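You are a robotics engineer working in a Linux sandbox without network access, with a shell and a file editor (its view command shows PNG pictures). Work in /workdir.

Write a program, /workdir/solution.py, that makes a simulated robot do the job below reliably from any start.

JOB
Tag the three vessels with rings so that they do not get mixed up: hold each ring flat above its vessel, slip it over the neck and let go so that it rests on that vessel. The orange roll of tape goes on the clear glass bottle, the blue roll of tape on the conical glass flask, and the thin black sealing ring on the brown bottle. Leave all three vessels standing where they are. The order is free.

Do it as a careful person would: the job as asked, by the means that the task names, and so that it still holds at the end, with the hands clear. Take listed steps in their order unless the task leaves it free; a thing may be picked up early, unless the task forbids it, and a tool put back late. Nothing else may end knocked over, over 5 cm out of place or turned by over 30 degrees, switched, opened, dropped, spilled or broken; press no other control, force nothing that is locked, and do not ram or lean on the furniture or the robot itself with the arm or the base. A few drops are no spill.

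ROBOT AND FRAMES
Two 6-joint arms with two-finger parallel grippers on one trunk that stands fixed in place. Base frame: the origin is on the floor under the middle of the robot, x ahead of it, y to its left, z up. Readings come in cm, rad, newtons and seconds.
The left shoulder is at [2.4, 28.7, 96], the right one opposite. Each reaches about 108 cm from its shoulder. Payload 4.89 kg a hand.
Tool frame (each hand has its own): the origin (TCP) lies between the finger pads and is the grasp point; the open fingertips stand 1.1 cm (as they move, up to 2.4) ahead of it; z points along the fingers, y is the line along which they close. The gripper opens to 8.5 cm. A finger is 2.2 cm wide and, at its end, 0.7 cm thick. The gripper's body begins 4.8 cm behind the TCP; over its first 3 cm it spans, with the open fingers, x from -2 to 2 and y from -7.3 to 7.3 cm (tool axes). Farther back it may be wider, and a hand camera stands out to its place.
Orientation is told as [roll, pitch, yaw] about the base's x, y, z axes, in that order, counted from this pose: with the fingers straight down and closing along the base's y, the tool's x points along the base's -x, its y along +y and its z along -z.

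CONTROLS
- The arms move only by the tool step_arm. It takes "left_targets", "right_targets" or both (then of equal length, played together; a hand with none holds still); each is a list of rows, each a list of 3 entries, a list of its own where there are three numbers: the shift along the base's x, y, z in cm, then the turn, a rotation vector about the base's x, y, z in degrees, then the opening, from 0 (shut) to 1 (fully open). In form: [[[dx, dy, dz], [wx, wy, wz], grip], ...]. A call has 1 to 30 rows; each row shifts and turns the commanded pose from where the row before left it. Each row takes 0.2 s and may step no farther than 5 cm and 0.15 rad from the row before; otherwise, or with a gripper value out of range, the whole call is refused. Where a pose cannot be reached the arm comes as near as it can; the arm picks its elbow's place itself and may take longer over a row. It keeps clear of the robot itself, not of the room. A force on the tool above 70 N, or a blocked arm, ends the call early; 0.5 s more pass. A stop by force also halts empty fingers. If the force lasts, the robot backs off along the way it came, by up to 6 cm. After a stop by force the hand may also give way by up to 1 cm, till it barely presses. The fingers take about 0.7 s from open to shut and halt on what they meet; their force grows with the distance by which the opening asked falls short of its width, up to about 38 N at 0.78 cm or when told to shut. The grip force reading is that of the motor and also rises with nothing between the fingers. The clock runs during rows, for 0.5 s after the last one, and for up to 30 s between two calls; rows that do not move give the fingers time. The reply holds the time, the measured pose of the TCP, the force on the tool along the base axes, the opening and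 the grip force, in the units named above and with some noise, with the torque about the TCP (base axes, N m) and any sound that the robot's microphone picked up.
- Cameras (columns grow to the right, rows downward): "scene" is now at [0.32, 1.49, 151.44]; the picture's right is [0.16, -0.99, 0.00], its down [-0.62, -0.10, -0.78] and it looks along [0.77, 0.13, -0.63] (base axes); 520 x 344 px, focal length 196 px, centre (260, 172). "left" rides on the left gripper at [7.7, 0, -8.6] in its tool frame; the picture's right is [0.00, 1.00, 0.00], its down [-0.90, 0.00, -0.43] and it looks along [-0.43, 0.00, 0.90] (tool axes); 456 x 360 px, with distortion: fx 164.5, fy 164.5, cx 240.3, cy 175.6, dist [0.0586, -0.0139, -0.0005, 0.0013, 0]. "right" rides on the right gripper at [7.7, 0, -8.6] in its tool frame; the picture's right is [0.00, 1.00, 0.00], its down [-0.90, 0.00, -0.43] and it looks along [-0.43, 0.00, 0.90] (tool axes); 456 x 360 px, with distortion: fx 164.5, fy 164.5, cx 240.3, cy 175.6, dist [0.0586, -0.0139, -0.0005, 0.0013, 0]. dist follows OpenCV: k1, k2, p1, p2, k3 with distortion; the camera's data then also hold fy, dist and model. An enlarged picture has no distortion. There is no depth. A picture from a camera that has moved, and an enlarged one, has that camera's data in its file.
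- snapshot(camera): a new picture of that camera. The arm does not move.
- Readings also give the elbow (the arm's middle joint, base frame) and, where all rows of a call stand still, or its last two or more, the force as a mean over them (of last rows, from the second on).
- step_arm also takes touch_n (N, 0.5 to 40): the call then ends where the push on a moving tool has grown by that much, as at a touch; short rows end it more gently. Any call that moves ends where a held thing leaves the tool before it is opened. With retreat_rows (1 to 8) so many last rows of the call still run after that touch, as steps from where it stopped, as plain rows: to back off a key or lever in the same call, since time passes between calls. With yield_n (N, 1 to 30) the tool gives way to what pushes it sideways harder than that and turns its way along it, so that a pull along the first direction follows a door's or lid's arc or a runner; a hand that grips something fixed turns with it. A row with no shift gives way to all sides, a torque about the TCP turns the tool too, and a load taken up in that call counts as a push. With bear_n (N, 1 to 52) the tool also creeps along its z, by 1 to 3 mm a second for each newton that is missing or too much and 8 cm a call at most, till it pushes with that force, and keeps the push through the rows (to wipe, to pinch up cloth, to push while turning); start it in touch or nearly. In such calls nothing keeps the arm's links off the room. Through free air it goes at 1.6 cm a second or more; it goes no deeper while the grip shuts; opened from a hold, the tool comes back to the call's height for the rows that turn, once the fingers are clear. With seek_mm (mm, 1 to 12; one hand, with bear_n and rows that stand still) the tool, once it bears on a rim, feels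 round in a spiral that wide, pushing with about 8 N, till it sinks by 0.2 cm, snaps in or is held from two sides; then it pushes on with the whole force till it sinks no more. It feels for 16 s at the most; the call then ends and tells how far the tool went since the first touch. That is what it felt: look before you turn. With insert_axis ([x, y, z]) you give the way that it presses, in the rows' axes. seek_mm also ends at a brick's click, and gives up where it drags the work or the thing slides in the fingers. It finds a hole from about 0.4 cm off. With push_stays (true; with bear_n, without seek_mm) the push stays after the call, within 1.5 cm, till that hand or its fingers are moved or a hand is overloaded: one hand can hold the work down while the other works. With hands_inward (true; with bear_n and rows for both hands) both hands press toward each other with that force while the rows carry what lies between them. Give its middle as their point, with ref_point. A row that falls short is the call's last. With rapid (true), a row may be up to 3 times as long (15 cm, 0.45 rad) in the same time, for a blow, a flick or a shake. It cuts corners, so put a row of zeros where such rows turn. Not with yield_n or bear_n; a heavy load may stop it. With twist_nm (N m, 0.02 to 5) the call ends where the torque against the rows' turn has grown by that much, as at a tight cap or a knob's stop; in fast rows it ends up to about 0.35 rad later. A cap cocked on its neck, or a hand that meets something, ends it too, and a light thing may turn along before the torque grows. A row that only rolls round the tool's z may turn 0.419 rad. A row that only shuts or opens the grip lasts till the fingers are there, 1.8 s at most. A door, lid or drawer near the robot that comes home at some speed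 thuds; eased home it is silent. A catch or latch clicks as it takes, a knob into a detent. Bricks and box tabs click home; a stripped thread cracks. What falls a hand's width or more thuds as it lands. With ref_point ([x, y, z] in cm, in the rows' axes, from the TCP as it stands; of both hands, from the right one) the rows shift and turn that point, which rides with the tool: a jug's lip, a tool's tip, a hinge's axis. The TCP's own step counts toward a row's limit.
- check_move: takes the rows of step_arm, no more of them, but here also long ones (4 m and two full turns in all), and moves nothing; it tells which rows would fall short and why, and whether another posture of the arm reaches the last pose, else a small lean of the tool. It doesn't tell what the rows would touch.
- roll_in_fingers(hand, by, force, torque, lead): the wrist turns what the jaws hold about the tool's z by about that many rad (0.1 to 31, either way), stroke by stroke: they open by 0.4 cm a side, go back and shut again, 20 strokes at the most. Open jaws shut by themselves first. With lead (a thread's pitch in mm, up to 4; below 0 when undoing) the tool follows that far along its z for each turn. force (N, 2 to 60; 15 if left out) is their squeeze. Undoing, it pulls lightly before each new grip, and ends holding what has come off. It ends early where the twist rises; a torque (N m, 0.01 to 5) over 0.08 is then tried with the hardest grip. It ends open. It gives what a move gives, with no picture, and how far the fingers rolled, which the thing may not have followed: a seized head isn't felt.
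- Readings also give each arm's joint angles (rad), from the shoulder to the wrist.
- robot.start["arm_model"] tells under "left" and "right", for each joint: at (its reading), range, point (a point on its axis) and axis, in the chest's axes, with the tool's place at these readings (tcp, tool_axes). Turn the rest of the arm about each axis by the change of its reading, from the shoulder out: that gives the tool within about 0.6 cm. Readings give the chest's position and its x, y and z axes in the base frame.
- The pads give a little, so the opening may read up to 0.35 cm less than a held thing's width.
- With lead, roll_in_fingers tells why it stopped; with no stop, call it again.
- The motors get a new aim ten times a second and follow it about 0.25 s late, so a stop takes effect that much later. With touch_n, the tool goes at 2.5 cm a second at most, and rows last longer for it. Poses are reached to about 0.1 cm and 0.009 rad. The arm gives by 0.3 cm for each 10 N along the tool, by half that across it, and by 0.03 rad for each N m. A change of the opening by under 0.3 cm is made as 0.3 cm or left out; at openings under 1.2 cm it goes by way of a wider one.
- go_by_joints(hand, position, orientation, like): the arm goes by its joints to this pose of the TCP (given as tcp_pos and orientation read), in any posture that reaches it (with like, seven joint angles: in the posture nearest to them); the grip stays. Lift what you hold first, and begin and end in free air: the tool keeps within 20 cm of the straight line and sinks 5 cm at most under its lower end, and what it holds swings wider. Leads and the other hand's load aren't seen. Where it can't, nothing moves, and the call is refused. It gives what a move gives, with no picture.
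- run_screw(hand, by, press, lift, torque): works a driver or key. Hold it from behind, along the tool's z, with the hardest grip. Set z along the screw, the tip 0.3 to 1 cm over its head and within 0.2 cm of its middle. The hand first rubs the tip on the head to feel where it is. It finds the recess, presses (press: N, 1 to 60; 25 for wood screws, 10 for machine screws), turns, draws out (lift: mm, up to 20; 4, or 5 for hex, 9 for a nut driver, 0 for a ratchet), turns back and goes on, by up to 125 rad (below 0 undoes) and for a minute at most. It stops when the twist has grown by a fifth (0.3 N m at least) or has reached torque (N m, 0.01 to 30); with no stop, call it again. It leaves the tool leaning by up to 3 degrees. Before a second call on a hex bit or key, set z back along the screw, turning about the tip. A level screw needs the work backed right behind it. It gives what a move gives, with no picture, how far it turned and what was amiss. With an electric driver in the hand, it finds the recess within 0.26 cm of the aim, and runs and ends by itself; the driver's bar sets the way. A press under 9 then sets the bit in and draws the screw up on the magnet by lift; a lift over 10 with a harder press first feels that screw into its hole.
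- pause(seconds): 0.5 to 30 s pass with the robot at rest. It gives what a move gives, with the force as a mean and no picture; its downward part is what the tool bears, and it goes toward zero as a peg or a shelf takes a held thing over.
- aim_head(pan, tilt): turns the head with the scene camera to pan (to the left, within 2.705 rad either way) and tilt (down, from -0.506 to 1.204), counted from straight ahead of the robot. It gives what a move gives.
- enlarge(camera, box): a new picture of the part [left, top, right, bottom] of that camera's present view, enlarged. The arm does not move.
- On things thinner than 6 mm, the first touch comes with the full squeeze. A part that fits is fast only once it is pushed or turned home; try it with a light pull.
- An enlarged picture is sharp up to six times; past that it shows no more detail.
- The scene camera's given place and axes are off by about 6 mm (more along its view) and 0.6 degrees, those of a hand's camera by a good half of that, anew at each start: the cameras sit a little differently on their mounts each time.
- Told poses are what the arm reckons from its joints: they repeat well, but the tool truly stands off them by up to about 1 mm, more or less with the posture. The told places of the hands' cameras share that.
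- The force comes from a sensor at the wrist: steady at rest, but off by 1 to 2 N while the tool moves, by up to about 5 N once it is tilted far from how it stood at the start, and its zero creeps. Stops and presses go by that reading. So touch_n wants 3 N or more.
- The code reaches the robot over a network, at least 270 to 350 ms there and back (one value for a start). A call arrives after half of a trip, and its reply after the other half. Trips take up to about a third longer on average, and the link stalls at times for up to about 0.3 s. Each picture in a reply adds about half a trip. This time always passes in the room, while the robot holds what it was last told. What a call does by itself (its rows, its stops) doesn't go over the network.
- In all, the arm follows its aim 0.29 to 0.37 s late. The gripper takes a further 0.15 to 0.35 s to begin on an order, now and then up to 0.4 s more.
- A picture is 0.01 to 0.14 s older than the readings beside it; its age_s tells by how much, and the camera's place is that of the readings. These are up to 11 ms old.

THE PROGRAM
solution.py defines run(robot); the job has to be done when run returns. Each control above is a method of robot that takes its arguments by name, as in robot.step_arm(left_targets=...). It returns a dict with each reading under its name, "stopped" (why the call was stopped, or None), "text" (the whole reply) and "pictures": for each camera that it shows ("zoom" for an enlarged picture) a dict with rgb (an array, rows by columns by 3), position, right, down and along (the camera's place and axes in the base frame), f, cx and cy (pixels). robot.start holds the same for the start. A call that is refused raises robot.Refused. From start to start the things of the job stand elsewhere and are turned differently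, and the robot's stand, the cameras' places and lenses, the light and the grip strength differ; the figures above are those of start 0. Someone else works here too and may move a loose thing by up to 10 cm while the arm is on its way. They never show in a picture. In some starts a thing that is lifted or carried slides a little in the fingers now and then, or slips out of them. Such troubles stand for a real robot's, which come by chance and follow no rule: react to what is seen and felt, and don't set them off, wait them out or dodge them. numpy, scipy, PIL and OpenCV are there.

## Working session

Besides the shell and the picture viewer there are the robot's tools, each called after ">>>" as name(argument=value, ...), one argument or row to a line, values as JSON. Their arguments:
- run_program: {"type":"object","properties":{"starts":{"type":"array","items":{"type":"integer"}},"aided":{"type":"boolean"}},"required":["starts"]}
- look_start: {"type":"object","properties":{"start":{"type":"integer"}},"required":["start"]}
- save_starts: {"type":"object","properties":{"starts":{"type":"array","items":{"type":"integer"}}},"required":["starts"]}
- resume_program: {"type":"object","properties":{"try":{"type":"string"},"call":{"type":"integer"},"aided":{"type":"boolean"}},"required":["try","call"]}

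Start 0 reads:
time: 0.0
left_tcp_pos: [43.94, 17.77, 123.72]
left_orientation: [0.0, 0.0, -0.002]
left_force: [0.0, 0.0, 0.0]
left_torque: [0.0, 0.0, 0.0]
left_finger_gap: 8.5
left_grip_force: 0.1
left_joint angles: [0.265, -0.119, 0.0, 1.438, 1.319, 1.571, 0.265]
left_elbow: [1.01, 42.59, 138.22]
right_tcp_pos: [51.24, -22.76, 121.36]
right_orientation: [0.0, 0.0, -0.002]
right_force: [0.0, 0.0, 0.0]
right_torque: [0.0, 0.0, 0.0]
right_finger_gap: 8.5
right_grip_force: 0.0
right_joint angles: [0.126, -0.03, 0.0, 1.419, 1.389, 1.571, 0.127]
right_elbow: [4.7, -41.5, 138.5]
chest position: [0.01, 0.0, 96.0]
chest axes: [[1.0, -0.0004, 0.0], [0.0004, 1.0, 0.0], [0.0, 0.0, 1.0]]
head pan, tilt: [0.166, 0.677]
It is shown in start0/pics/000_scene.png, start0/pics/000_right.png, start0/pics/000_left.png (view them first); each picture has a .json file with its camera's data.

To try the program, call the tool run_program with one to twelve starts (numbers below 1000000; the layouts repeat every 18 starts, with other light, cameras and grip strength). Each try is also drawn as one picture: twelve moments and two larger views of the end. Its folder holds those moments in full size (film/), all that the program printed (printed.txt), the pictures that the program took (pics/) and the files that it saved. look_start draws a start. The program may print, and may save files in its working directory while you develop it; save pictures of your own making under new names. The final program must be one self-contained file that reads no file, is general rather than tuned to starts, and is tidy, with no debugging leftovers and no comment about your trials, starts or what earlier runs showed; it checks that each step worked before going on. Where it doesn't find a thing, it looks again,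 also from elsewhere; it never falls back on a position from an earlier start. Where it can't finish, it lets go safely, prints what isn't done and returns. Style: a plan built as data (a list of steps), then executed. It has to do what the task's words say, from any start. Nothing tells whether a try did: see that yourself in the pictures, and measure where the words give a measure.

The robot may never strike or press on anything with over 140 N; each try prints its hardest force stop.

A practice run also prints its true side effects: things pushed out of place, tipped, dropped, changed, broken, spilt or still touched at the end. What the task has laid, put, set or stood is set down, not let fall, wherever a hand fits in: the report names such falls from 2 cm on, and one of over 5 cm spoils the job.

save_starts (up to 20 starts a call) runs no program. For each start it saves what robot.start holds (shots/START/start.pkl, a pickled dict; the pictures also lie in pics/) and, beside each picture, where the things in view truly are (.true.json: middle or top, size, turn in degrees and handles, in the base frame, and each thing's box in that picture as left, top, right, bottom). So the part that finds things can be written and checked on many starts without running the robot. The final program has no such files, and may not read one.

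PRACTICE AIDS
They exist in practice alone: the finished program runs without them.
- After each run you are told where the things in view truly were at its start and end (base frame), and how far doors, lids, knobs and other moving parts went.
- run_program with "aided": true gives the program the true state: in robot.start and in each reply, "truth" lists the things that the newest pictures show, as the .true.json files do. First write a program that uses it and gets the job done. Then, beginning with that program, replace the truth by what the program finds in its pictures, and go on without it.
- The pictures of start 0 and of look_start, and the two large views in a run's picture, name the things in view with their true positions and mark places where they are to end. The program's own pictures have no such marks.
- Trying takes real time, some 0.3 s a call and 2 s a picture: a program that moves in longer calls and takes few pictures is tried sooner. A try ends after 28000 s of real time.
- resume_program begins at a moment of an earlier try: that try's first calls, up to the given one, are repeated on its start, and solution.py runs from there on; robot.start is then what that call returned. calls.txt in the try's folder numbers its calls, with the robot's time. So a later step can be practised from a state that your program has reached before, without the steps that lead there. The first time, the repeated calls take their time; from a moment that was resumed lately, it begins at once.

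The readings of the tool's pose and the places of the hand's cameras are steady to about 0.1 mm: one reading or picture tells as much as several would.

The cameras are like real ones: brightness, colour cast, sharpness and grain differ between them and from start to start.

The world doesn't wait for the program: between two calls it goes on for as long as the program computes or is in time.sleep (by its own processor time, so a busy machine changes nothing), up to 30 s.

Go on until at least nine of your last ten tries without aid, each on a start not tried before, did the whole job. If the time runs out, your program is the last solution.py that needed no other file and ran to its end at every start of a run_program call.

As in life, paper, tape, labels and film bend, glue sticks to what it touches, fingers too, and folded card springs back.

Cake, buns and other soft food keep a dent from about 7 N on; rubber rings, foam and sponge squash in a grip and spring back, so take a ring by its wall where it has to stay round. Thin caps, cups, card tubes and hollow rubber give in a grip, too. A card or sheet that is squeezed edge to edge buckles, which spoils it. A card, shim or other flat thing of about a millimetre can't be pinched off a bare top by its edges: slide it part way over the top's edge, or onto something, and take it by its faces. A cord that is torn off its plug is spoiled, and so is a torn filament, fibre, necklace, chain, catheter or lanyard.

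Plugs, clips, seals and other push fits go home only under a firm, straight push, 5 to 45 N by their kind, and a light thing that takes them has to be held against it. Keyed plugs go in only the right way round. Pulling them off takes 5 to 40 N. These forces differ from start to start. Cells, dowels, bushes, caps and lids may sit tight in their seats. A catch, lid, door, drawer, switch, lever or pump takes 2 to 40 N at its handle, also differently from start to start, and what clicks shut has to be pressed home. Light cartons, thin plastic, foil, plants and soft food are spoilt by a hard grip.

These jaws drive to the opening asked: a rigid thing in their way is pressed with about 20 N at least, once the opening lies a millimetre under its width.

```bash
cd /workdir; ls -laR . | head -50; cat start0/pics/*.json; nproc; free -g; python3 -c "import cv2, scipy, numpy, sys; print(cv2.__version__, scipy.__version__, numpy.__version__, sys.version)"; pip list 2>/dev/null
```

```text
.:
total 16
drwxr-xr-x  4 agent agent 4096 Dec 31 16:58 .
drwxr-xr-x 22 root  root  4096 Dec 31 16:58 ..
drwxr-xr-x  2 agent agent 4096 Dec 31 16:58 pics
drwxr-xr-x  3 agent agent 4096 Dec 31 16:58 start0

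./pics:
total 8
drwxr-xr-x 2 agent agent 4096 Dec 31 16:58 .
drwxr-xr-x 4 agent agent 4096 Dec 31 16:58 ..

./start0:
total 12
drwxr-xr-x 3 agent agent 4096 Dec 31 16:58 .
drwxr-xr-x 4 agent agent 4096 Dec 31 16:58 ..
drwxr-xr-x 2 agent agent 4096 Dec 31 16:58 pics

./start0/pics:
total 760
drwxr-xr-x 2 agent agent   4096 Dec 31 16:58 .
drwxr-xr-x 3 agent agent   4096 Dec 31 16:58 ..
-rw-r--r-- 1 agent agent    274 Jan  1  1970 000_left.json
-rw-r--r-- 1 agent agent 230681 Jan  1  1970 000_left.png
-rw-r--r-- 1 agent agent    270 Jan  1  1970 000_right.json
-rw-r--r-- 1 agent agent 256084 Jan  1  1970 000_right.png
-rw-r--r-- 1 agent agent    193 Jan  1  1970 000_scene.json
-rw-r--r-- 1 agent agent 262270 Jan  1  1970 000_scene.png
{"position": [36.28, 17.82, 132.36], "right": [0.0008, 1.0, -0.0006], "down": [0.9036, -0.0005, 0.4283], "along": [0.4283, -0.0009, -0.9036], "f": 164.5, "cx": 240.3, "cy": 175.6, "fy": 164.5, "dist": [0.0586, -0.0139, -0.0005, 0.0013, 0], "model": "radial", "age_s": 0.079}{"position": [43.53, -22.8, 129.99], "right": [0.0005, 1.0, 0.0], "down": [0.9036, -0.0004, 0.4284], "along": [0.4284, -0.0002, -0.9036], "f": 164.5, "cx": 240.3, "cy": 175.6, "fy": 164.5, "dist": [0.0586, -0.0139, -0.0005, 0.0013, 0], "model": "radial", "age_s": 0.076}{"position": [0.32, 1.49, 151.44], "right": [0.1642, -0.9864, 0.0], "down": [-0.6179, -0.1029, -0.7795], "along": [0.7689, 0.128, -0.6264], "f": 195.5, "cx": 260.0, "cy": 172.0, "age_s": 0.086}2
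               total        used        free      shared  buff/cache   available
Mem:               3           0           3           0           0           3
Swap:              0           0           0
4.12.0 1.16.1 2.3.5 3.13.15 (main, Aug  5 2026, 12:25:43) [GCC 15.3.0]
```

View /workdir/start0/pics/000_scene.png

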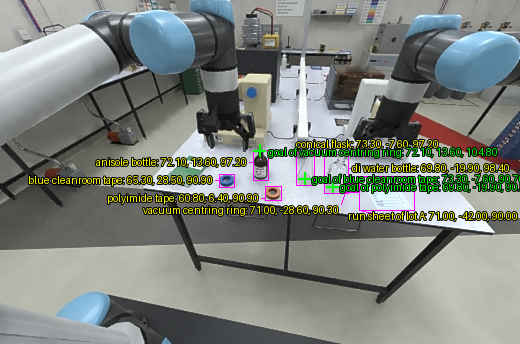

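View /workdir/start0/pics/000_left.png

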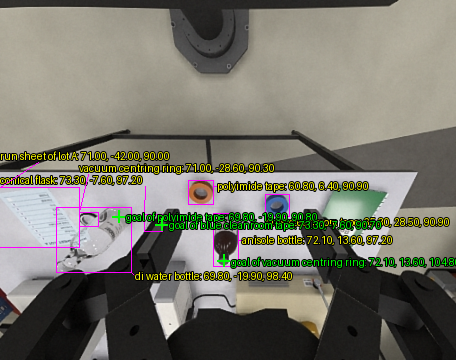

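View /workdir/start0/pics/000_right.png

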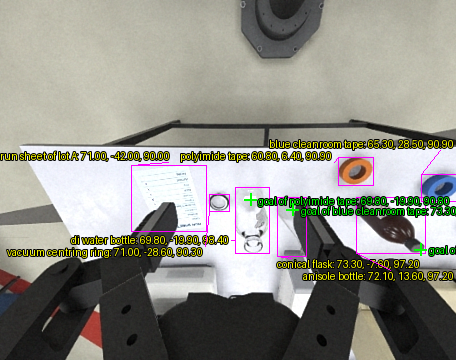

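>>> save_starts(
  starts=[0,1,2,3,4,5,6,7,8,9,10,11,12,13,14,15,16,17],
)

```text
shots/0: start.pkl, pics/000_scene.true.json, pics/000_right.true.json, pics/000_left.true.json
shots/1: start.pkl, pics/000_scene.true.json, pics/000_right.true.json, pics/000_left.true.json
shots/2: start.pkl, pics/000_scene.true.json, pics/000_right.true.json, pics/000_left.true.json
shots/3: start.pkl, pics/000_scene.true.json, pics/000_right.true.json, pics/000_left.true.json
shots/4: start.pkl, pics/000_scene.true.json, pics/000_right.true.json, pics/000_left.true.json
shots/5: start.pkl, pics/000_scene.true.json, pics/000_right.true.json, pics/000_left.true.json
shots/6: start.pkl, pics/000_scene.true.json, pics/000_right.true.json, pics/000_left.true.json
shots/7: start.pkl, pics/000_scene.true.json, pics/000_right.true.json, pics/000_left.true.json
shots/8: start.pkl, pics/000_scene.true.json, pics/000_right.true.json, pics/000_left.true.json
shots/9: start.pkl, pics/000_scene.true.json, pics/000_right.true.json, pics/000_left.true.json
shots/10: start.pkl, pics/000_scene.true.json, pics/000_right.true.json, pics/000_left.true.json
shots/11: start.pkl, pics/000_scene.true.json, pics/000_right.true.json, pics/000_left.true.json
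shots/12: start.pkl, pics/000_scene.true.json, pics/000_right.true.json, pics/000_left.true.json
shots/13: start.pkl, pics/000_scene.true.json, pics/000_right.true.json, pics/000_left.true.json
shots/14: start.pkl, pics/000_scene.true.json, pics/000_right.true.json, pics/000_left.true.json
shots/15: start.pkl, pics/000_scene.true.json, pics/000_right.true.json, pics/000_left.true.json
shots/16: start.pkl, pics/000_scene.true.json, pics/000_right.true.json, pics/000_left.true.json
shots/17: start.pkl, pics/000_scene.true.json, pics/000_right.true.json, pics/000_left.true.json
```

```bash
cd /workdir; ls shots/0 shots/0/pics; cat shots/0/pics/000_scene.true.json; echo; python3 -c "
import pickle
s=pickle.load(open('shots/0/start.pkl','rb'))
for k,v in s.items():
    if k=='pictures':
        for c,p in v.items(): print(c,{a:(b if a!='rgb' else b.shape) for a,b in p.items()})
    else: print(k,repr(v))
"
```

```text
shots/0:
pics
start.pkl

shots/0/pics:
000_left.json
000_left.png
000_left.true.json
000_right.json
000_right.png
000_right.true.json
000_scene.json
000_scene.png
000_scene.true.json
{"time_s": 0.0, "things": [{"name": "polyimide tape", "centre": [60.8, 6.4, 90.9], "size": [6.8, 6.8, 1.9], "yaw": 167.0, "tilt": 0, "foot_top_z": [90.0, 91.9], "box": [265, 186, 281, 200]}, {"name": "di water bottle", "centre": [69.8, -19.9, 98.4], "size": [7.8, 7.6, 16.8], "yaw": -178.0, "tilt": 0, "foot_top_z": [90.0, 106.8], "box": [324, 154, 348, 193]}, {"name": "blue cleanroom tape", "centre": [65.3, 28.5, 90.9], "size": [6.8, 6.8, 1.9], "yaw": 145.0, "tilt": 0, "foot_top_z": [90.0, 91.9], "box": [219, 174, 234, 187]}, {"name": "conical flask", "centre": [73.3, -7.6, 97.2], "size": [8.4, 8.4, 14.5], "yaw": 30.0, "tilt": 0, "foot_top_z": [90.0, 104.5], "box": [296, 152, 314,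 185]}, {"name": "vacuum centring ring", "centre": [71.0, -28.6, 90.3], "size": [5.9, 5.1, 0.7], "yaw": 78.0, "tilt": 0, "foot_top_z": [90.0, 90.7], "box": [345, 183, 359, 192]}, {"name": "anisole bottle", "centre": [72.1, 13.6, 97.2], "size": [6.8, 6.8, 14.5], "yaw": -93.0, "tilt": 0, "foot_top_z": [90.0, 104.5], "box": [253, 150, 268, 180]}, {"name": "run sheet of lot A", "centre": [71.0, -42.0, 90.0], "corners": [[61.6, -50.8, 90.0], [82.4, -47.9, 90.1], [80.4, -33.2, 90.0], [59.6, -36.2, 90.0]], "top_z": 90.1, "own_corners": [[59.6, -36.2, 90.0], [61.6, -50.8, 90.0], [82.4, -47.9, 90.1], [80.4, -33.2, 90.0]], "lies_open": 1.0, "box": [359, 176, 414, 210]}]}
stopped None
text 'time: 0.0\nleft_tcp_pos: [43.94, 17.77, 123.72]\nleft_orientation: [0.0, 0.0, -0.002]\nleft_force: [0.0, 0.0, 0.0]\nleft_torque: [0.0, 0.0, 0.0]\nleft_finger_gap: 8.5\nleft_grip_force: 0.1\nleft_joint angles: [0.265, -0.119, 0.0, 1.438, 1.319, 1.571, 0.265]\nleft_elbow: [1.01, 42.59, 138.22]\nright_tcp_pos: [51.24, -22.76, 121.36]\nright_orientation: [0.0, 0.0, -0.002]\nright_force: [0.0, 0.0, 0.0]\nright_torque: [0.0, 0.0, 0.0]\nright_finger_gap: 8.5\nright_grip_force: 0.0\nright_joint angles: [0.126, -0.03, 0.0, 1.419, 1.389, 1.571, 0.127]\nright_elbow: [4.7, -41.5, 138.5]\nchest position: [0.01, 0.0, 96.0]\nchest axes: [[1.0, -0.0004, 0.0], [0.0004, 1.0, 0.0], [0.0, 0.0, 1.0]]\nhead pan, tilt: [0.166, 0.677]'
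time 0.0
left_tcp_pos [43.94, 17.77, 123.72]
left_orientation [0.0, 0.0, -0.002]
left_force [0.0, 0.0, 0.0]
left_torque [0.0, 0.0, 0.0]
left_finger_gap 8.5
left_grip_force 0.1
left_joint angles [0.265, -0.119, 0.0, 1.438, 1.319, 1.571, 0.265]
left_elbow [1.01, 42.59, 138.22]
right_tcp_pos [51.24, -22.76, 121.36]
right_orientation [0.0, 0.0, -0.002]
right_force [0.0, 0.0, 0.0]
right_torque [0.0, 0.0, 0.0]
right_finger_gap 8.5
right_grip_force 0.0
right_joint angles [0.126, -0.03, 0.0, 1.419, 1.389, 1.571, 0.127]
right_elbow [4.7, -41.5, 138.5]
chest position [0.01, 0.0, 96.0]
chest axes [[1.0, -0.0004, 0.0], [0.0004, 1.0, 0.0], [0.0, 0.0, 1.0]]
head pan, tilt [0.166, 0.677]
scene {'position': array([  0.32,   1.49, 151.44]), 'right': array([ 0.1642, -0.9864,  0.    ]), 'down': array([-0.6179, -0.1029, -0.7795]), 'along': array([ 0.7689,  0.128 , -0.6264]), 'f': 195.5, 'cx': 260.0, 'cy': 172.0, 'age_s': 0.086, 'rgb': (344, 520, 3)}
right {'position': array([ 43.53, -22.8 , 129.99]), 'right': array([5.e-04, 1.e+00, 0.e+00]), 'down': array([ 9.036e-01, -4.000e-04,  4.284e-01]), 'along': array([ 4.284e-01, -2.000e-04, -9.036e-01]), 'f': 164.5, 'cx': 240.3, 'cy': 175.6, 'fy': 164.5, 'dist': array([ 0.0586, -0.0139, -0.0005,  0.0013,  0.    ]), 'model': 'radial', 'age_s': 0.076, 'rgb': (360, 456, 3)}
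left {'position': array([ 36.28,  17.82, 132.36]), 'right': array([ 8.e-04,  1.e+00, -6.e-04]), 'down': array([ 9.036e-01, -5.000e-04,  4.283e-01]), 'along': array([ 4.283e-01, -9.000e-04, -9.036e-01]), 'f': 164.5, 'cx': 240.3, 'cy': 175.6, 'fy': 164.5, 'dist': array([ 0.0586, -0.0139, -0.0005,  0.0013,  0.    ]), 'model': 'radial', 'age_s': 0.079, 'rgb': (360, 456, 3)}
arm_model {'left': {'at': [0.26564, -0.11833, 0.0, 1.43833, 1.31964, 1.5701, 0.26512], 'range': [[-2.96706, 2.96706], [-1.65806, 1.95477], [0.0, 0.0], [0.03491, 2.86234], [-1.15192, 4.76475], [-2.96706, 2.96706], [-3.05433, 3.05433]], 'point': [[6.0, 42.0, 0.0], [2.38, 28.68, 0.0], [2.38, 28.68, 0.0], [0.97, 42.64, 42.2], [37.61, 32.67, 51.93], [34.28, 20.42, 51.93], [43.93, 17.79, 41.93]], 'axis': [[0.0, 0.0, -1.0], [0.2625, 0.9649, 0.0], [0.0, 0.0, 0.0], [0.2625, 0.9649, 0.0], [-0.2625, -0.9649, 0.0], [0.9649, -0.2625, -0.0002], [0.0004, 0.0006, 1.0]], 'slides': [False, False, False, False, False, False, False], 'tcp': [43.92, 17.78, 27.73], 'tool_axes': [[-1.0, 0.0005, 0.0004], [0.0005, 1.0, -0.0006], [-0.0004, -0.0006, -1.0]]}, 'right': {'at': [0.12636, -0.02932, 0.0, 1.41825, 1.38876, 1.5708, 0.12689], 'range': [[-2.96706, 2.96706], [-1.65806, 1.95477], [0.0, 0.0], [0.03491, 2.86234], [-1.15192, 4.76475], [-2.96706, 2.96706], [-3.05433, 3.05433]], 'point': [[6.0, -42.0, 0.0], [4.26, -28.31, 0.0], [4.26, -28.31, 0.0], [4.67, -41.46, 42.48], [42.92, -36.6, 49.57], [41.32, -24.01, 49.57], [51.24, -22.74, 39.57]], 'axis': [[0.0, 0.0, 1.0], [-0.126, 0.992, 0.0], [0.0, 0.0, 0.0], [-0.126, 0.992, 0.0], [0.126, -0.992, 0.0], [-0.992, -0.126, 0.0003], [-0.0003, 0.0, -1.0]], 'slides': [False, False, False, False, False, False, False], 'tcp': [51.23, -22.75, 25.36], 'tool_axes': [[-1.0, 0.0005, 0.0003], [0.0005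, 1.0, 0.0], [-0.0003, 0.0, -1.0]]}}
```

```bash
cd /workdir; cat > tr.py <<'E'
import json,pickle,sys,glob
def truth(s):
    T={}
    for c in ['scene','left','right']:
        for t in json.load(open(f'shots/{s}/pics/000_{c}.true.json'))['things']:
            T.setdefault(t['name'],t)
    return T
if __name__=='__main__':
  for s in range(18):
    st=pickle.load(open(f'shots/{s}/start.pkl','rb'))
    print('---',s,st['left_tcp_pos'],st['right_tcp_pos'],st['left_orientation'],st['chest position'],st['head pan, tilt'],st['pictures']['scene']['f'],st['pictures']['left']['f'],st['pictures']['scene']['position'])
    for n,t in sorted(truth(s).items()):
        print('   ',n.ljust(24),t['centre'],t.get('size'),t.get('yaw'),t.get('foot_top_z'))
E
python3 tr.py
python3 -c "
from PIL import Image
for k in range(3):
  W=Image.new('RGB',(520*3,344*2))
  for i in range(6):
    W.paste(Image.open(f'shots/{k*6+i}/pics/000_scene.png'),((i%3)*520,(i//3)*344))
  W.save(f'/tmp/m{k}.png')
"
```

```text
--- 0 [43.94, 17.77, 123.72] [51.24, -22.76, 121.36] [0.0, 0.0, -0.002] [0.01, 0.0, 96.0] [0.166, 0.677] 195.5 164.5 [  0.32   1.49 151.44]
    anisole bottle           [72.1, 13.6, 97.2] [6.8, 6.8, 14.5] -93.0 [90.0, 104.5]
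    blue cleanroom tape      [65.3, 28.5, 90.9] [6.8, 6.8, 1.9] 145.0 [90.0, 91.9]
    conical flask            [73.3, -7.6, 97.2] [8.4, 8.4, 14.5] 30.0 [90.0, 104.5]
    di water bottle          [69.8, -19.9, 98.4] [7.8, 7.6, 16.8] -178.0 [90.0, 106.8]
    polyimide tape           [60.8, 6.4, 90.9] [6.8, 6.8, 1.9] 167.0 [90.0, 91.9]
    run sheet of lot A       [71.0, -42.0, 90.0] None None None
    vacuum centring ring     [71.0, -28.6, 90.3] [5.9, 5.1, 0.7] 78.0 [90.0, 90.7]
--- 1 [51.59, 22.06, 121.97] [44.34, -16.81, 125.57] [0.0, 0.0, 0.0] [0.0, 0.01, 95.98] [0.023, 0.812] 249.7 164.5 [ -0.19   0.2  150.26]
    anisole bottle           [76.7, 15.6, 97.2] [6.8, 6.8, 14.5] -63.0 [90.0, 104.5]
    blue cleanroom tape      [59.4, 27.2, 90.9] [6.8, 6.8, 1.9] 132.0 [90.0, 91.9]
    conical flask            [82.0, -4.5, 97.2] [8.4, 8.4, 14.5] -155.0 [90.0, 104.5]
    di water bottle          [76.5, -31.6, 98.4] [7.8, 7.6, 16.8] -18.0 [90.0, 106.8]
    polyimide tape           [58.1, -4.3, 90.9] [6.8, 6.8, 1.9] -164.0 [90.0, 91.9]
    vacuum centring ring     [78.5, -17.8, 90.3] [5.9, 5.1, 0.7] -163.0 [90.0, 90.7]
--- 2 [44.88, 15.31, 121.78] [33.87, -18.74, 129.21] [0.0, 0.0, 0.0] [0.0, 0.01, 96.0] [-0.14, 0.675] 242.1 164.5 [  0.36  -1.25 151.45]
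    anisole bottle           [63.1, 27.4, 97.2] [6.8, 6.8, 14.5] 5.0 [90.0, 104.5]
    blue cleanroom tape      [65.1, 12.6, 90.9] [6.8, 6.8, 1.9] 159.0 [90.0, 91.9]
    conical flask            [77.5, 6.6, 97.2] [8.4, 8.4, 14.5] -164.0 [90.0, 104.5]
    di water bottle          [80.4, -32.6, 98.4] [7.8, 7.6, 16.8] 27.0 [90.0, 106.8]
    polyimide tape           [62.4, -6.4, 90.9] [6.8, 6.8, 1.9] -145.0 [90.0, 91.9]
    vacuum centring ring     [61.1, -16.4, 90.3] [5.9, 5.1, 0.7] -40.0 [90.0, 90.7]
--- 3 [49.52, 26.25, 121.5] [37.13, -11.29, 128.48] [0.0, 0.0, -0.001] [0.0, -0.02, 96.01] [0.051, 0.663] 223.7 164.5 [  0.48   0.46 151.56]
    anisole bottle           [72.5, 23.9, 97.2] [6.8, 6.8, 14.5] 104.0 [90.0, 104.5]
    blue cleanroom tape      [62.9, 20.3, 90.9] [6.8, 6.8, 1.9] -174.0 [90.0, 91.9]
    bonder logbook           [73.0, 47.9, 90.5] [15.0, 21.0, 1.0] -100.0 [90.0, 91.0]
    bonder logbook cover     [72.9, 47.5, 91.0] None None None
    conical flask            [75.5, 1.7, 97.2] [8.4, 8.4, 14.5] -117.0 [90.0, 104.5]
    di water bottle          [73.8, -12.2, 98.4] [7.8, 7.6, 16.8] -58.0 [90.0, 106.8]
    polyimide tape           [62.9, 10.2, 90.9] [6.8, 6.8, 1.9] 108.0 [90.0, 91.9]
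    vacuum centring ring     [69.2, -31.7, 90.3] [5.9, 5.1, 0.7] -104.0 [90.0, 90.7]
--- 4 [43.8, 18.07, 123.92] [41.3, -23.28, 128.59] [-0.002, 0.002, 0.0] [0.0, 0.01, 96.0] [0.141, 0.56] 250.5 164.5 [  0.76   1.33 152.51]
    anisole bottle           [76.9, 6.2, 97.2] [6.8, 6.8, 14.5] 11.0 [90.0, 104.5]
    blue cleanroom tape      [80.2, 22.2, 90.9] [6.8, 6.8, 1.9] 141.0 [90.0, 91.9]
    conical flask            [63.0, -21.4, 97.2] [8.4, 8.4, 14.5] 3.0 [90.0, 104.5]
    di water bottle          [76.2, -26.3, 98.4] [7.8, 7.6, 16.8] -5.0 [90.0, 106.8]
    polyimide tape           [59.8, -4.5, 90.9] [6.8, 6.8, 1.9] -71.0 [90.0, 91.9]
    vacuum centring ring     [68.1, 4.2, 90.3] [5.9, 5.1, 0.7] -89.0 [90.0, 90.7]
--- 5 [37.53, 9.87, 130.77] [48.11, -28.71, 122.47] [0.0, 0.0, 0.0] [0.01, -0.01, 96.01] [0.101, 0.529] 267.2 164.5 [  0.88   0.97 152.82]
    anisole bottle           [79.7, 7.7, 97.2] [6.8, 6.8, 14.5] 50.0 [90.0, 104.5]
    blue cleanroom tape      [61.6, 2.6, 90.9] [6.8, 6.8, 1.9] 106.0 [90.0, 91.9]
    conical flask            [81.7, -9.5, 97.2] [8.4, 8.4, 14.5] 3.0 [90.0, 104.5]
    di water bottle          [80.5, -23.9, 98.4] [7.8, 7.6, 16.8] -85.0 [90.0, 106.8]
    polyimide tape           [64.5, -8.8, 90.9] [6.8, 6.8, 1.9] -17.0 [90.0, 91.9]
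    run sheet of lot A       [71.0, -47.0, 90.0] None None None
    vacuum centring ring     [59.4, -23.9, 90.3] [5.9, 5.1, 0.7] -168.0 [90.0, 90.7]
--- 6 [37.1, 11.39, 129.78] [48.19, -28.65, 120.92] [0.0, 0.0, 0.0] [0.0, -0.01, 95.98] [-0.185, 0.738] 261.8 164.5 [ 3.0000e-02 -1.6200e+00  1.5091e+02]
    anisole bottle           [73.9, 7.1, 97.2] [6.8, 6.8, 14.5] -150.0 [90.0, 104.5]
    blue cleanroom tape      [60.5, 16.5, 90.9] [6.8, 6.8, 1.9] -43.0 [90.0, 91.9]
    conical flask            [59.2, -11.8, 97.2] [8.4, 8.4, 14.5] -145.0 [90.0, 104.5]
    di water bottle          [81.5, -33.8, 98.4] [7.8, 7.6, 16.8] 83.0 [90.0, 106.8]
    polyimide tape           [71.7, -13.5, 90.9] [6.8, 6.8, 1.9] 129.0 [90.0, 91.9]
    run sheet of lot A       [71.0, -47.0, 90.0] None None None
    vacuum centring ring     [66.2, -30.4, 90.3] [5.9, 5.1, 0.7] 153.0 [90.0, 90.7]
--- 7 [37.39, 10.38, 127.39] [34.99, -16.8, 128.75] [0.0, 0.001, 0.0] [-0.0, -0.01, 96.02] [-0.056, 0.515] 238.7 164.5 [  0.96  -0.53 152.97]
    anisole bottle           [73.9, 12.7, 97.2] [6.8, 6.8, 14.5] 153.0 [90.0, 104.5]
    blue cleanroom tape      [59.0, 10.2, 90.9] [6.8, 6.8, 1.9] -18.0 [90.0, 91.9]
    conical flask            [62.6, -17.0, 97.2] [8.4, 8.4, 14.5] -94.0 [90.0, 104.5]
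    di water bottle          [78.0, -24.1, 98.4] [7.8, 7.6, 16.8] 66.0 [90.0, 106.8]
    polyimide tape           [81.0, -11.7, 90.9] [6.8, 6.8, 1.9] -77.0 [90.0, 91.9]
    vacuum centring ring     [66.2, -26.8, 90.3] [5.9, 5.1, 0.7] -82.0 [90.0, 90.7]
--- 8 [36.98, 11.6, 125.94] [48.53, -28.07, 121.06] [0.002, 0.002, -0.003] [0.01, -0.02, 95.99] [0.007, 0.501] 197.3 164.5 [1.0100e+00 6.0000e-02 1.5309e+02]
    anisole bottle           [61.4, 12.4, 97.2] [6.8, 6.8, 14.5] -106.0 [90.0, 104.5]
    blue cleanroom tape      [66.5, 24.2, 90.9] [6.8, 6.8, 1.9] -175.0 [90.0, 91.9]
    conical flask            [72.0, -11.5, 97.2] [8.4, 8.4, 14.5] 160.0 [90.0, 104.5]
    di water bottle          [75.8, -31.4, 98.4] [7.8, 7.6, 16.8] -169.0 [90.0, 106.8]
    polyimide tape           [58.8, -1.5, 90.9] [6.8, 6.8, 1.9] 100.0 [90.0, 91.9]
    run sheet of lot A       [71.0, -47.0, 90.0] None None None
    vacuum centring ring     [61.7, -15.3, 90.3] [5.9, 5.1, 0.7] -169.0 [90.0, 90.7]
--- 9 [37.12, 11.45, 126.64] [44.44, -16.47, 124.73] [0.0, 0.0, 0.0] [0.01, -0.0, 96.01] [-0.086, 0.639] 244.5 164.5 [  0.55  -0.77 151.79]
    anisole bottle           [72.9, 24.9, 97.2] [6.8, 6.8, 14.5] -72.0 [90.0, 104.5]
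    blue cleanroom tape      [61.5, 32.9, 90.9] [6.8, 6.8, 1.9] -165.0 [90.0, 91.9]
    conical flask            [79.2, -25.1, 97.2] [8.4, 8.4, 14.5] 80.0 [90.0, 104.5]
    di water bottle          [70.0, -37.2, 98.4] [7.8, 7.6, 16.8] 22.0 [90.0, 106.8]
    polyimide tape           [70.6, 12.5, 90.9] [6.8, 6.8, 1.9] 128.0 [90.0, 91.9]
    vacuum centring ring     [61.9, -21.7, 90.3] [5.9, 5.1, 0.7] 105.0 [90.0, 90.7]
--- 10 [49.8, 25.74, 123.76] [45.12, -14.74, 121.77] [0.0, 0.0, -0.002] [-0.01, -0.0, 96.01] [-0.068, 0.593] 215.2 164.5 [  0.72  -0.63 152.22]
    anisole bottle           [62.7, 6.2, 97.2] [6.8, 6.8, 14.5] 61.0 [90.0, 104.5]
    blue cleanroom tape      [80.9, 21.1, 90.9] [6.8, 6.8, 1.9] -127.0 [90.0, 91.9]
    bonder logbook           [73.0, 43.7, 90.5] [15.0, 21.0, 1.0] -100.0 [90.0, 91.0]
    bonder logbook cover     [72.9, 43.3, 91.0] None None None
    conical flask            [75.6, -12.7, 97.2] [8.4, 8.4, 14.5] -69.0 [90.0, 104.5]
    di water bottle          [70.7, -27.2, 98.4] [7.8, 7.6, 16.8] -22.0 [90.0, 106.8]
    polyimide tape           [65.7, 20.8, 90.9] [6.8, 6.8, 1.9] -93.0 [90.0, 91.9]
    vacuum centring ring     [81.6, -2.0, 90.3] [5.9, 5.1, 0.7] -101.0 [90.0, 90.7]
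--- 11 [38.09, 7.51, 129.37] [48.61, -27.87, 122.62] [0.0, -0.002, 0.0] [0.01, -0.01, 95.99] [-0.042, 0.649] 254.9 164.5 [  0.53  -0.39 151.7 ]
    anisole bottle           [85.0, -4.3, 97.2] [6.8, 6.8, 14.5] 55.0 [90.0, 104.5]
    blue cleanroom tape      [68.8, 12.3, 90.9] [6.8, 6.8, 1.9] -121.0 [90.0, 91.9]
    conical flask            [84.8, -27.9, 97.2] [8.4, 8.4, 14.5] -135.0 [90.0, 104.5]
    di water bottle          [68.9, -14.9, 98.4] [7.8, 7.6, 16.8] -6.0 [90.0, 106.8]
    polyimide tape           [74.1, -2.1, 90.9] [6.8, 6.8, 1.9] -64.0 [90.0, 91.9]
    vacuum centring ring     [71.4, -33.5, 90.3] [5.9, 5.1, 0.7] -50.0 [90.0, 90.7]
--- 12 [36.33, 13.59, 130.63] [43.67, -18.42, 124.7] [0.0, 0.0, -0.002] [-0.0, -0.0, 95.99] [0.131, 0.675] 229.2 164.5 [  0.37   1.18 151.47]
    anisole bottle           [84.3, 28.6, 97.2] [6.8, 6.8, 14.5] -130.0 [90.0, 104.5]
    blue cleanroom tape      [79.8, 17.2, 90.9] [6.8, 6.8, 1.9] 85.0 [90.0, 91.9]
    conical flask            [85.3, -7.6, 97.2] [8.4, 8.4, 14.5] 140.0 [90.0, 104.5]
    di water bottle          [85.9, -32.8, 98.4] [7.8, 7.6, 16.8] -142.0 [90.0, 106.8]
    polyimide tape           [63.2, 15.1, 90.9] [6.8, 6.8, 1.9] 94.0 [90.0, 91.9]
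    vacuum centring ring     [74.3, -10.8, 90.3] [5.9, 5.1, 0.7] -62.0 [90.0, 90.7]
--- 13 [37.8, 8.85, 129.14] [47.09, -30.37, 120.86] [0.0, 0.0, 0.0] [0.01, 0.0, 96.01] [-0.208, 0.716] 206.4 164.5 [ 8.0000e-02 -1.8300e+00  1.5109e+02]
    anisole bottle           [77.3, 7.2, 97.2] [6.8, 6.8, 14.5] -161.0 [90.0, 104.5]
    blue cleanroom tape      [73.3, 19.3, 90.9] [6.8, 6.8, 1.9] -22.0 [90.0, 91.9]
    conical flask            [76.9, -7.0, 97.2] [8.4, 8.4, 14.5] 161.0 [90.0, 104.5]
    di water bottle          [79.8, -20.3, 98.4] [7.8, 7.6, 16.8] 155.0 [90.0, 106.8]
    polyimide tape           [64.3, -7.9, 90.9] [6.8, 6.8, 1.9] 80.0 [90.0, 91.9]
    run sheet of lot A       [71.0, -52.0, 90.0] None None None
    vacuum centring ring     [58.1, -34.4, 90.3] [5.9, 5.1, 0.7] -126.0 [90.0, 90.7]
--- 14 [38.17, 6.83, 129.2] [33.17, -20.02, 130.14] [0.0, 0.002, 0.0] [-0.01, -0.0, 96.0] [0.016, 0.693] 241.1 164.5 [3.7000e-01 1.4000e-01 1.5129e+02]
    anisole bottle           [63.9, -3.9, 97.2] [6.8, 6.8, 14.5] -132.0 [90.0, 104.5]
    blue cleanroom tape      [77.8, 7.8, 90.9] [6.8, 6.8, 1.9] 153.0 [90.0, 91.9]
    conical flask            [78.7, -13.9, 97.2] [8.4, 8.4, 14.5] -7.0 [90.0, 104.5]
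    di water bottle          [80.7, -36.1, 98.4] [7.8, 7.6, 16.8] -155.0 [90.0, 106.8]
    polyimide tape           [59.5, -16.1, 90.9] [6.8, 6.8, 1.9] -136.0 [90.0, 91.9]
    vacuum centring ring     [66.5, -39.0, 90.3] [5.9, 5.1, 0.7] 114.0 [90.0, 90.7]
--- 15 [50.98, 23.45, 121.01] [35.75, -15.01, 130.8] [0.002, -0.004, -0.002] [-0.0, 0.01, 96.02] [0.129, 0.682] 260.8 164.5 [  0.34   1.17 151.39]
    anisole bottle           [79.7, 11.9, 97.2] [6.8, 6.8, 14.5] -52.0 [90.0, 104.5]
    blue cleanroom tape      [78.5, 22.7, 90.9] [6.8, 6.8, 1.9] 158.0 [90.0, 91.9]
    bonder logbook cover     [72.9, 47.8, 91.0] None None None
    conical flask            [75.7, -4.0, 97.2] [8.4, 8.4, 14.5] 58.0 [90.0, 104.5]
    di water bottle          [65.9, -22.5, 98.4] [7.8, 7.6, 16.8] -68.0 [90.0, 106.8]
    polyimide tape           [60.1, 10.5, 90.9] [6.8, 6.8, 1.9] 95.0 [90.0, 91.9]
    vacuum centring ring     [75.3, -15.7, 90.3] [5.9, 5.1, 0.7] -82.0 [90.0, 90.7]
--- 16 [44.42, 16.59, 121.56] [34.61, -17.49, 130.22] [0.0, 0.0, 0.0] [-0.0, 0.0, 96.02] [-0.169, 0.688] 238.7 164.5 [  0.26  -1.52 151.35]
    anisole bottle           [78.6, 12.9, 97.2] [6.8, 6.8, 14.5] 156.0 [90.0, 104.5]
    blue cleanroom tape      [64.8, 17.3, 90.9] [6.8, 6.8, 1.9] -81.0 [90.0, 91.9]
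    conical flask            [80.2, -2.7, 97.2] [8.4, 8.4, 14.5] 57.0 [90.0, 104.5]
    di water bottle          [70.4, -32.2, 98.4] [7.8, 7.6, 16.8] -81.0 [90.0, 106.8]
    polyimide tape           [58.3, -0.6, 90.9] [6.8, 6.8, 1.9] 77.0 [90.0, 91.9]
    vacuum centring ring     [61.9, -19.7, 90.3] [5.9, 5.1, 0.7] -30.0 [90.0, 90.7]
--- 17 [35.3, 16.21, 130.77] [42.21, -21.5, 126.92] [0.0, 0.0, 0.001] [0.01, 0.0, 96.01] [0.094, 0.86] 198.1 164.5 [ -0.49   0.77 149.87]
    anisole bottle           [60.1, 11.1, 97.2] [6.8, 6.8, 14.5] 64.0 [90.0, 104.5]
    blue cleanroom tape      [63.4, 24.1, 90.9] [6.8, 6.8, 1.9] 163.0 [90.0, 91.9]
    conical flask            [80.6, -6.6, 97.2] [8.4, 8.4, 14.5] 56.0 [90.0, 104.5]
    di water bottle          [72.7, -21.8, 98.4] [7.8, 7.6, 16.8] -162.0 [90.0, 106.8]
    polyimide tape           [65.7, -9.9, 90.9] [6.8, 6.8, 1.9] 70.0 [90.0, 91.9]
    vacuum centring ring     [58.8, -21.2, 90.3] [5.9, 5.1, 0.7] 80.0 [90.0, 90.7]
```

View /tmp/m0.png

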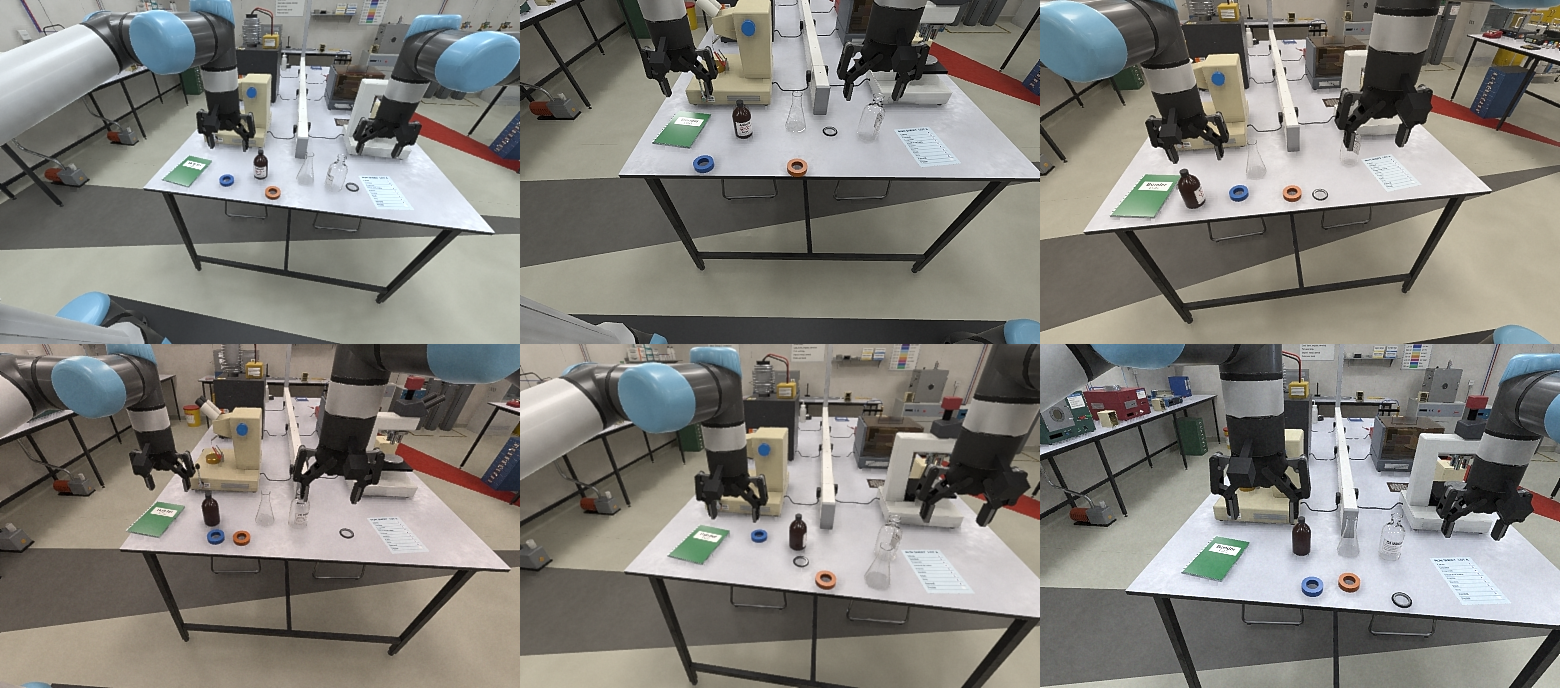

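View /tmp/m1.png

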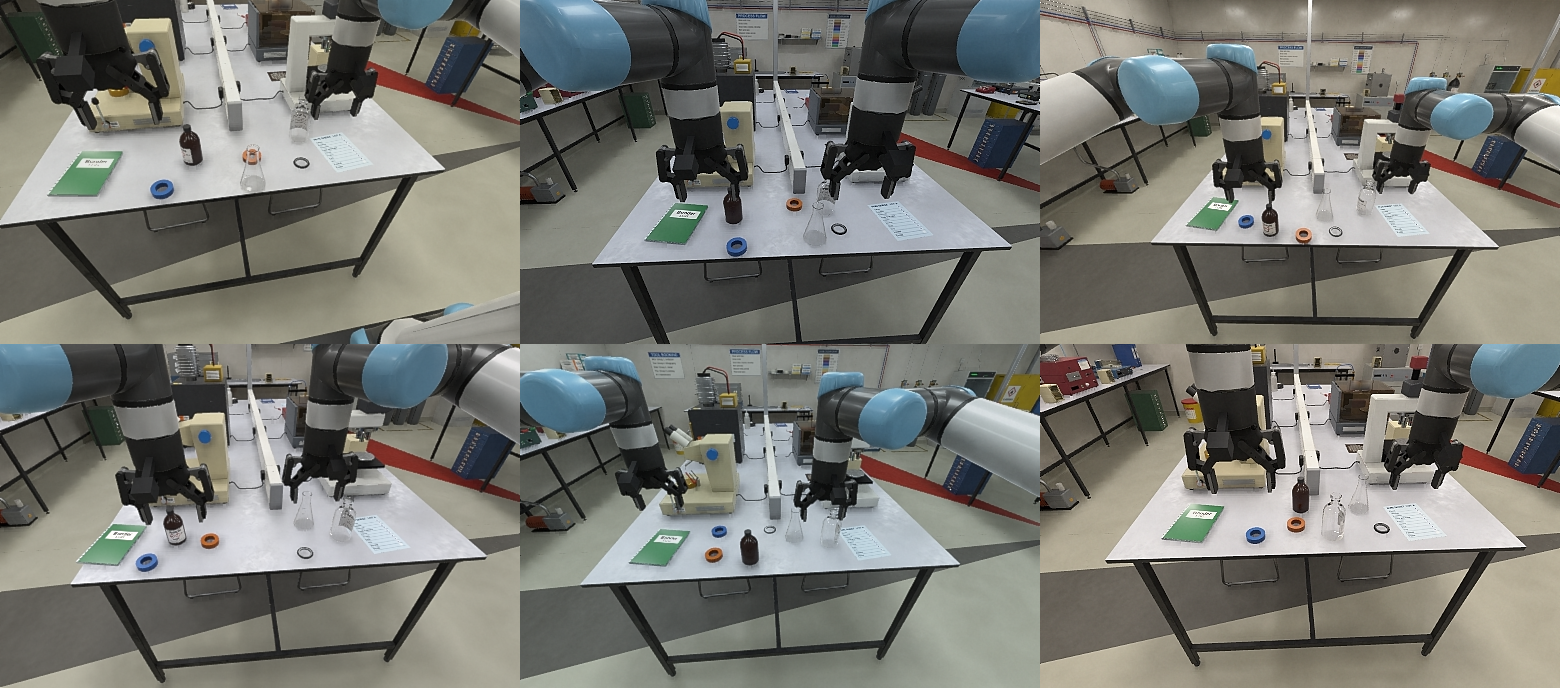

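View /tmp/m2.png

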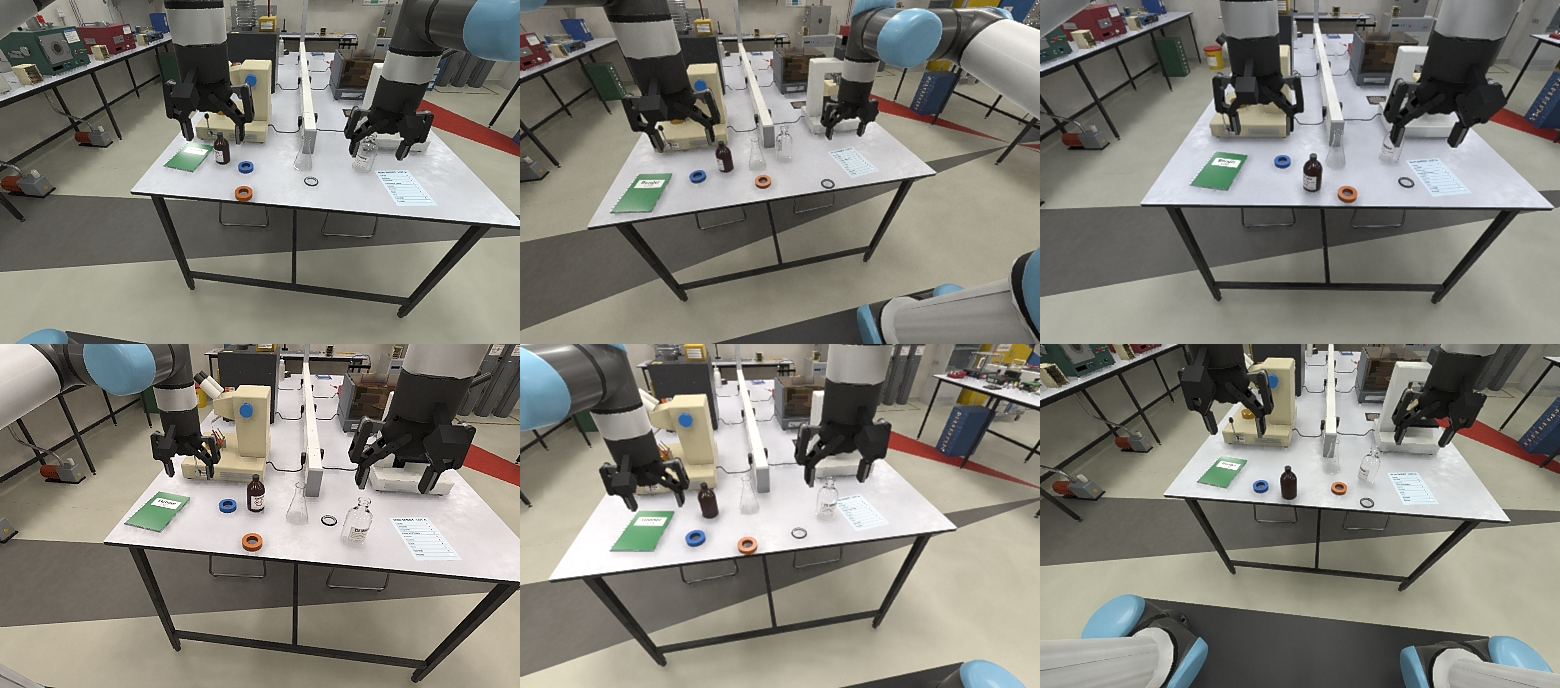

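```bash
cd /workdir; cat > lib0.py <<'E'
import numpy as np, pickle
from scipy.spatial.transform import Rotation as Rot
R0=np.diag([-1.,1.,-1.])
def Rof(rpy): return Rot.from_euler('xyz',rpy).as_matrix()@R0
class A:
    def __init__(s,robot):
        s.r=robot; s.last=robot.start
        s.p={h:np.array(robot.start[h+'_tcp_pos'],float) for h in('left','right')}
        s.R={h:Rof(robot.start[h+'_orientation']) for h in('left','right')}
        s.g={'left':1.,'right':1.}
        s.log=[]
    def rows(s,h,p,R,g=None,step=4.5,rs=0.14):
        if g is None: g=s.g[h]
        d=np.array(p,float)-s.p[h]; w=Rot.from_matrix(R@s.R[h].T).as_rotvec()
        n=max(1,int(np.ceil(max(np.linalg.norm(d)/step,np.linalg.norm(w)/rs))))
        s.p[h]=np.array(p,float); s.R[h]=R; s.g[h]=g
        return [[list(map(float,d/n)),list(map(float,np.degrees(w/n))),float(g)]]*n
    def move(s,h,p,R=None,g=None,step=4.5,**k):
        if R is None: R=s.R[h]
        rows=s.rows(h,p,R,g,step)
        for i in range(0,len(rows),30):
            r=s.r.step_arm(**{h+'_targets':rows[i:i+30]},**k)
            if r['stopped']: print('STOP',r['stopped']); break
        s.last=r
        return r
def proj(c,P):
    d=np.array(P,float)-c['position']
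    x=d@c['right']/(d@c['along']); y=d@c['down']/(d@c['along'])
    if 'dist' in c:
        k1,k2,p1,p2,k3=c['dist']; r2=x*x+y*y; f=1+k1*r2+k2*r2*r2+k3*r2**3
        x,y=x*f+2*p1*x*y+p2*(r2+2*x*x), y*f+p1*(r2+2*y*y)+2*p2*x*y
    return np.array([c['cx']+c['f']*x,c['cy']+c.get('fy',c['f'])*y])
E
cat lib0.py > solution.py; cat >> solution.py <<'E'
def run(robot):
    a=A(robot)
    T={t['name']:t for t in robot.start['truth']} if isinstance(robot.start['truth'],list) else robot.start['truth']
    print(robot.start['truth'])
    r=robot.aim_head(pan=0,tilt=0.7)
    print(r.keys(), r['pictures'].keys()); print(r['text'])
    r=robot.snapshot(camera='scene'); c=r['pictures']['scene']
    print(r['text'])
    for n in ['anisole bottle','conical flask','di water bottle','polyimide tape','blue cleanroom tape','vacuum centring ring']:
        u=proj(c,T[n]['centre'])
        r=robot.enlarge(camera='scene',box=[int(u[0]-40),int(u[1]-28),int(u[0]+40),int(u[1]+28)])
        z=r['pictures']['zoom']; print(n,{k:(v if k!='rgb' else v.shape) for k,v in z.items()})
    print(r['text'])
    # side views with hand cam
    for h,n in [('left','anisole bottle'),('right','conical flask'),('right','di water bottle')]:
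        P=np.array(T[n]['centre'])
        R=Rof([0,np.radians(-64.6),0])
        a.move(h,[P[0]-25,P[1],120],R)
        r=a.move(h,[P[0]-20,P[1],107],R)
        print(r['text'])
        c=r['pictures'][h]
        u=proj(c,P)
        r=robot.enlarge(camera=h,box=[int(u[0]-76),int(u[1]-60),int(u[0]+76),int(u[1]+60)])
        a.move(h,[P[0]-25,P[1],120],R)
E
```

```text
(no output)
```

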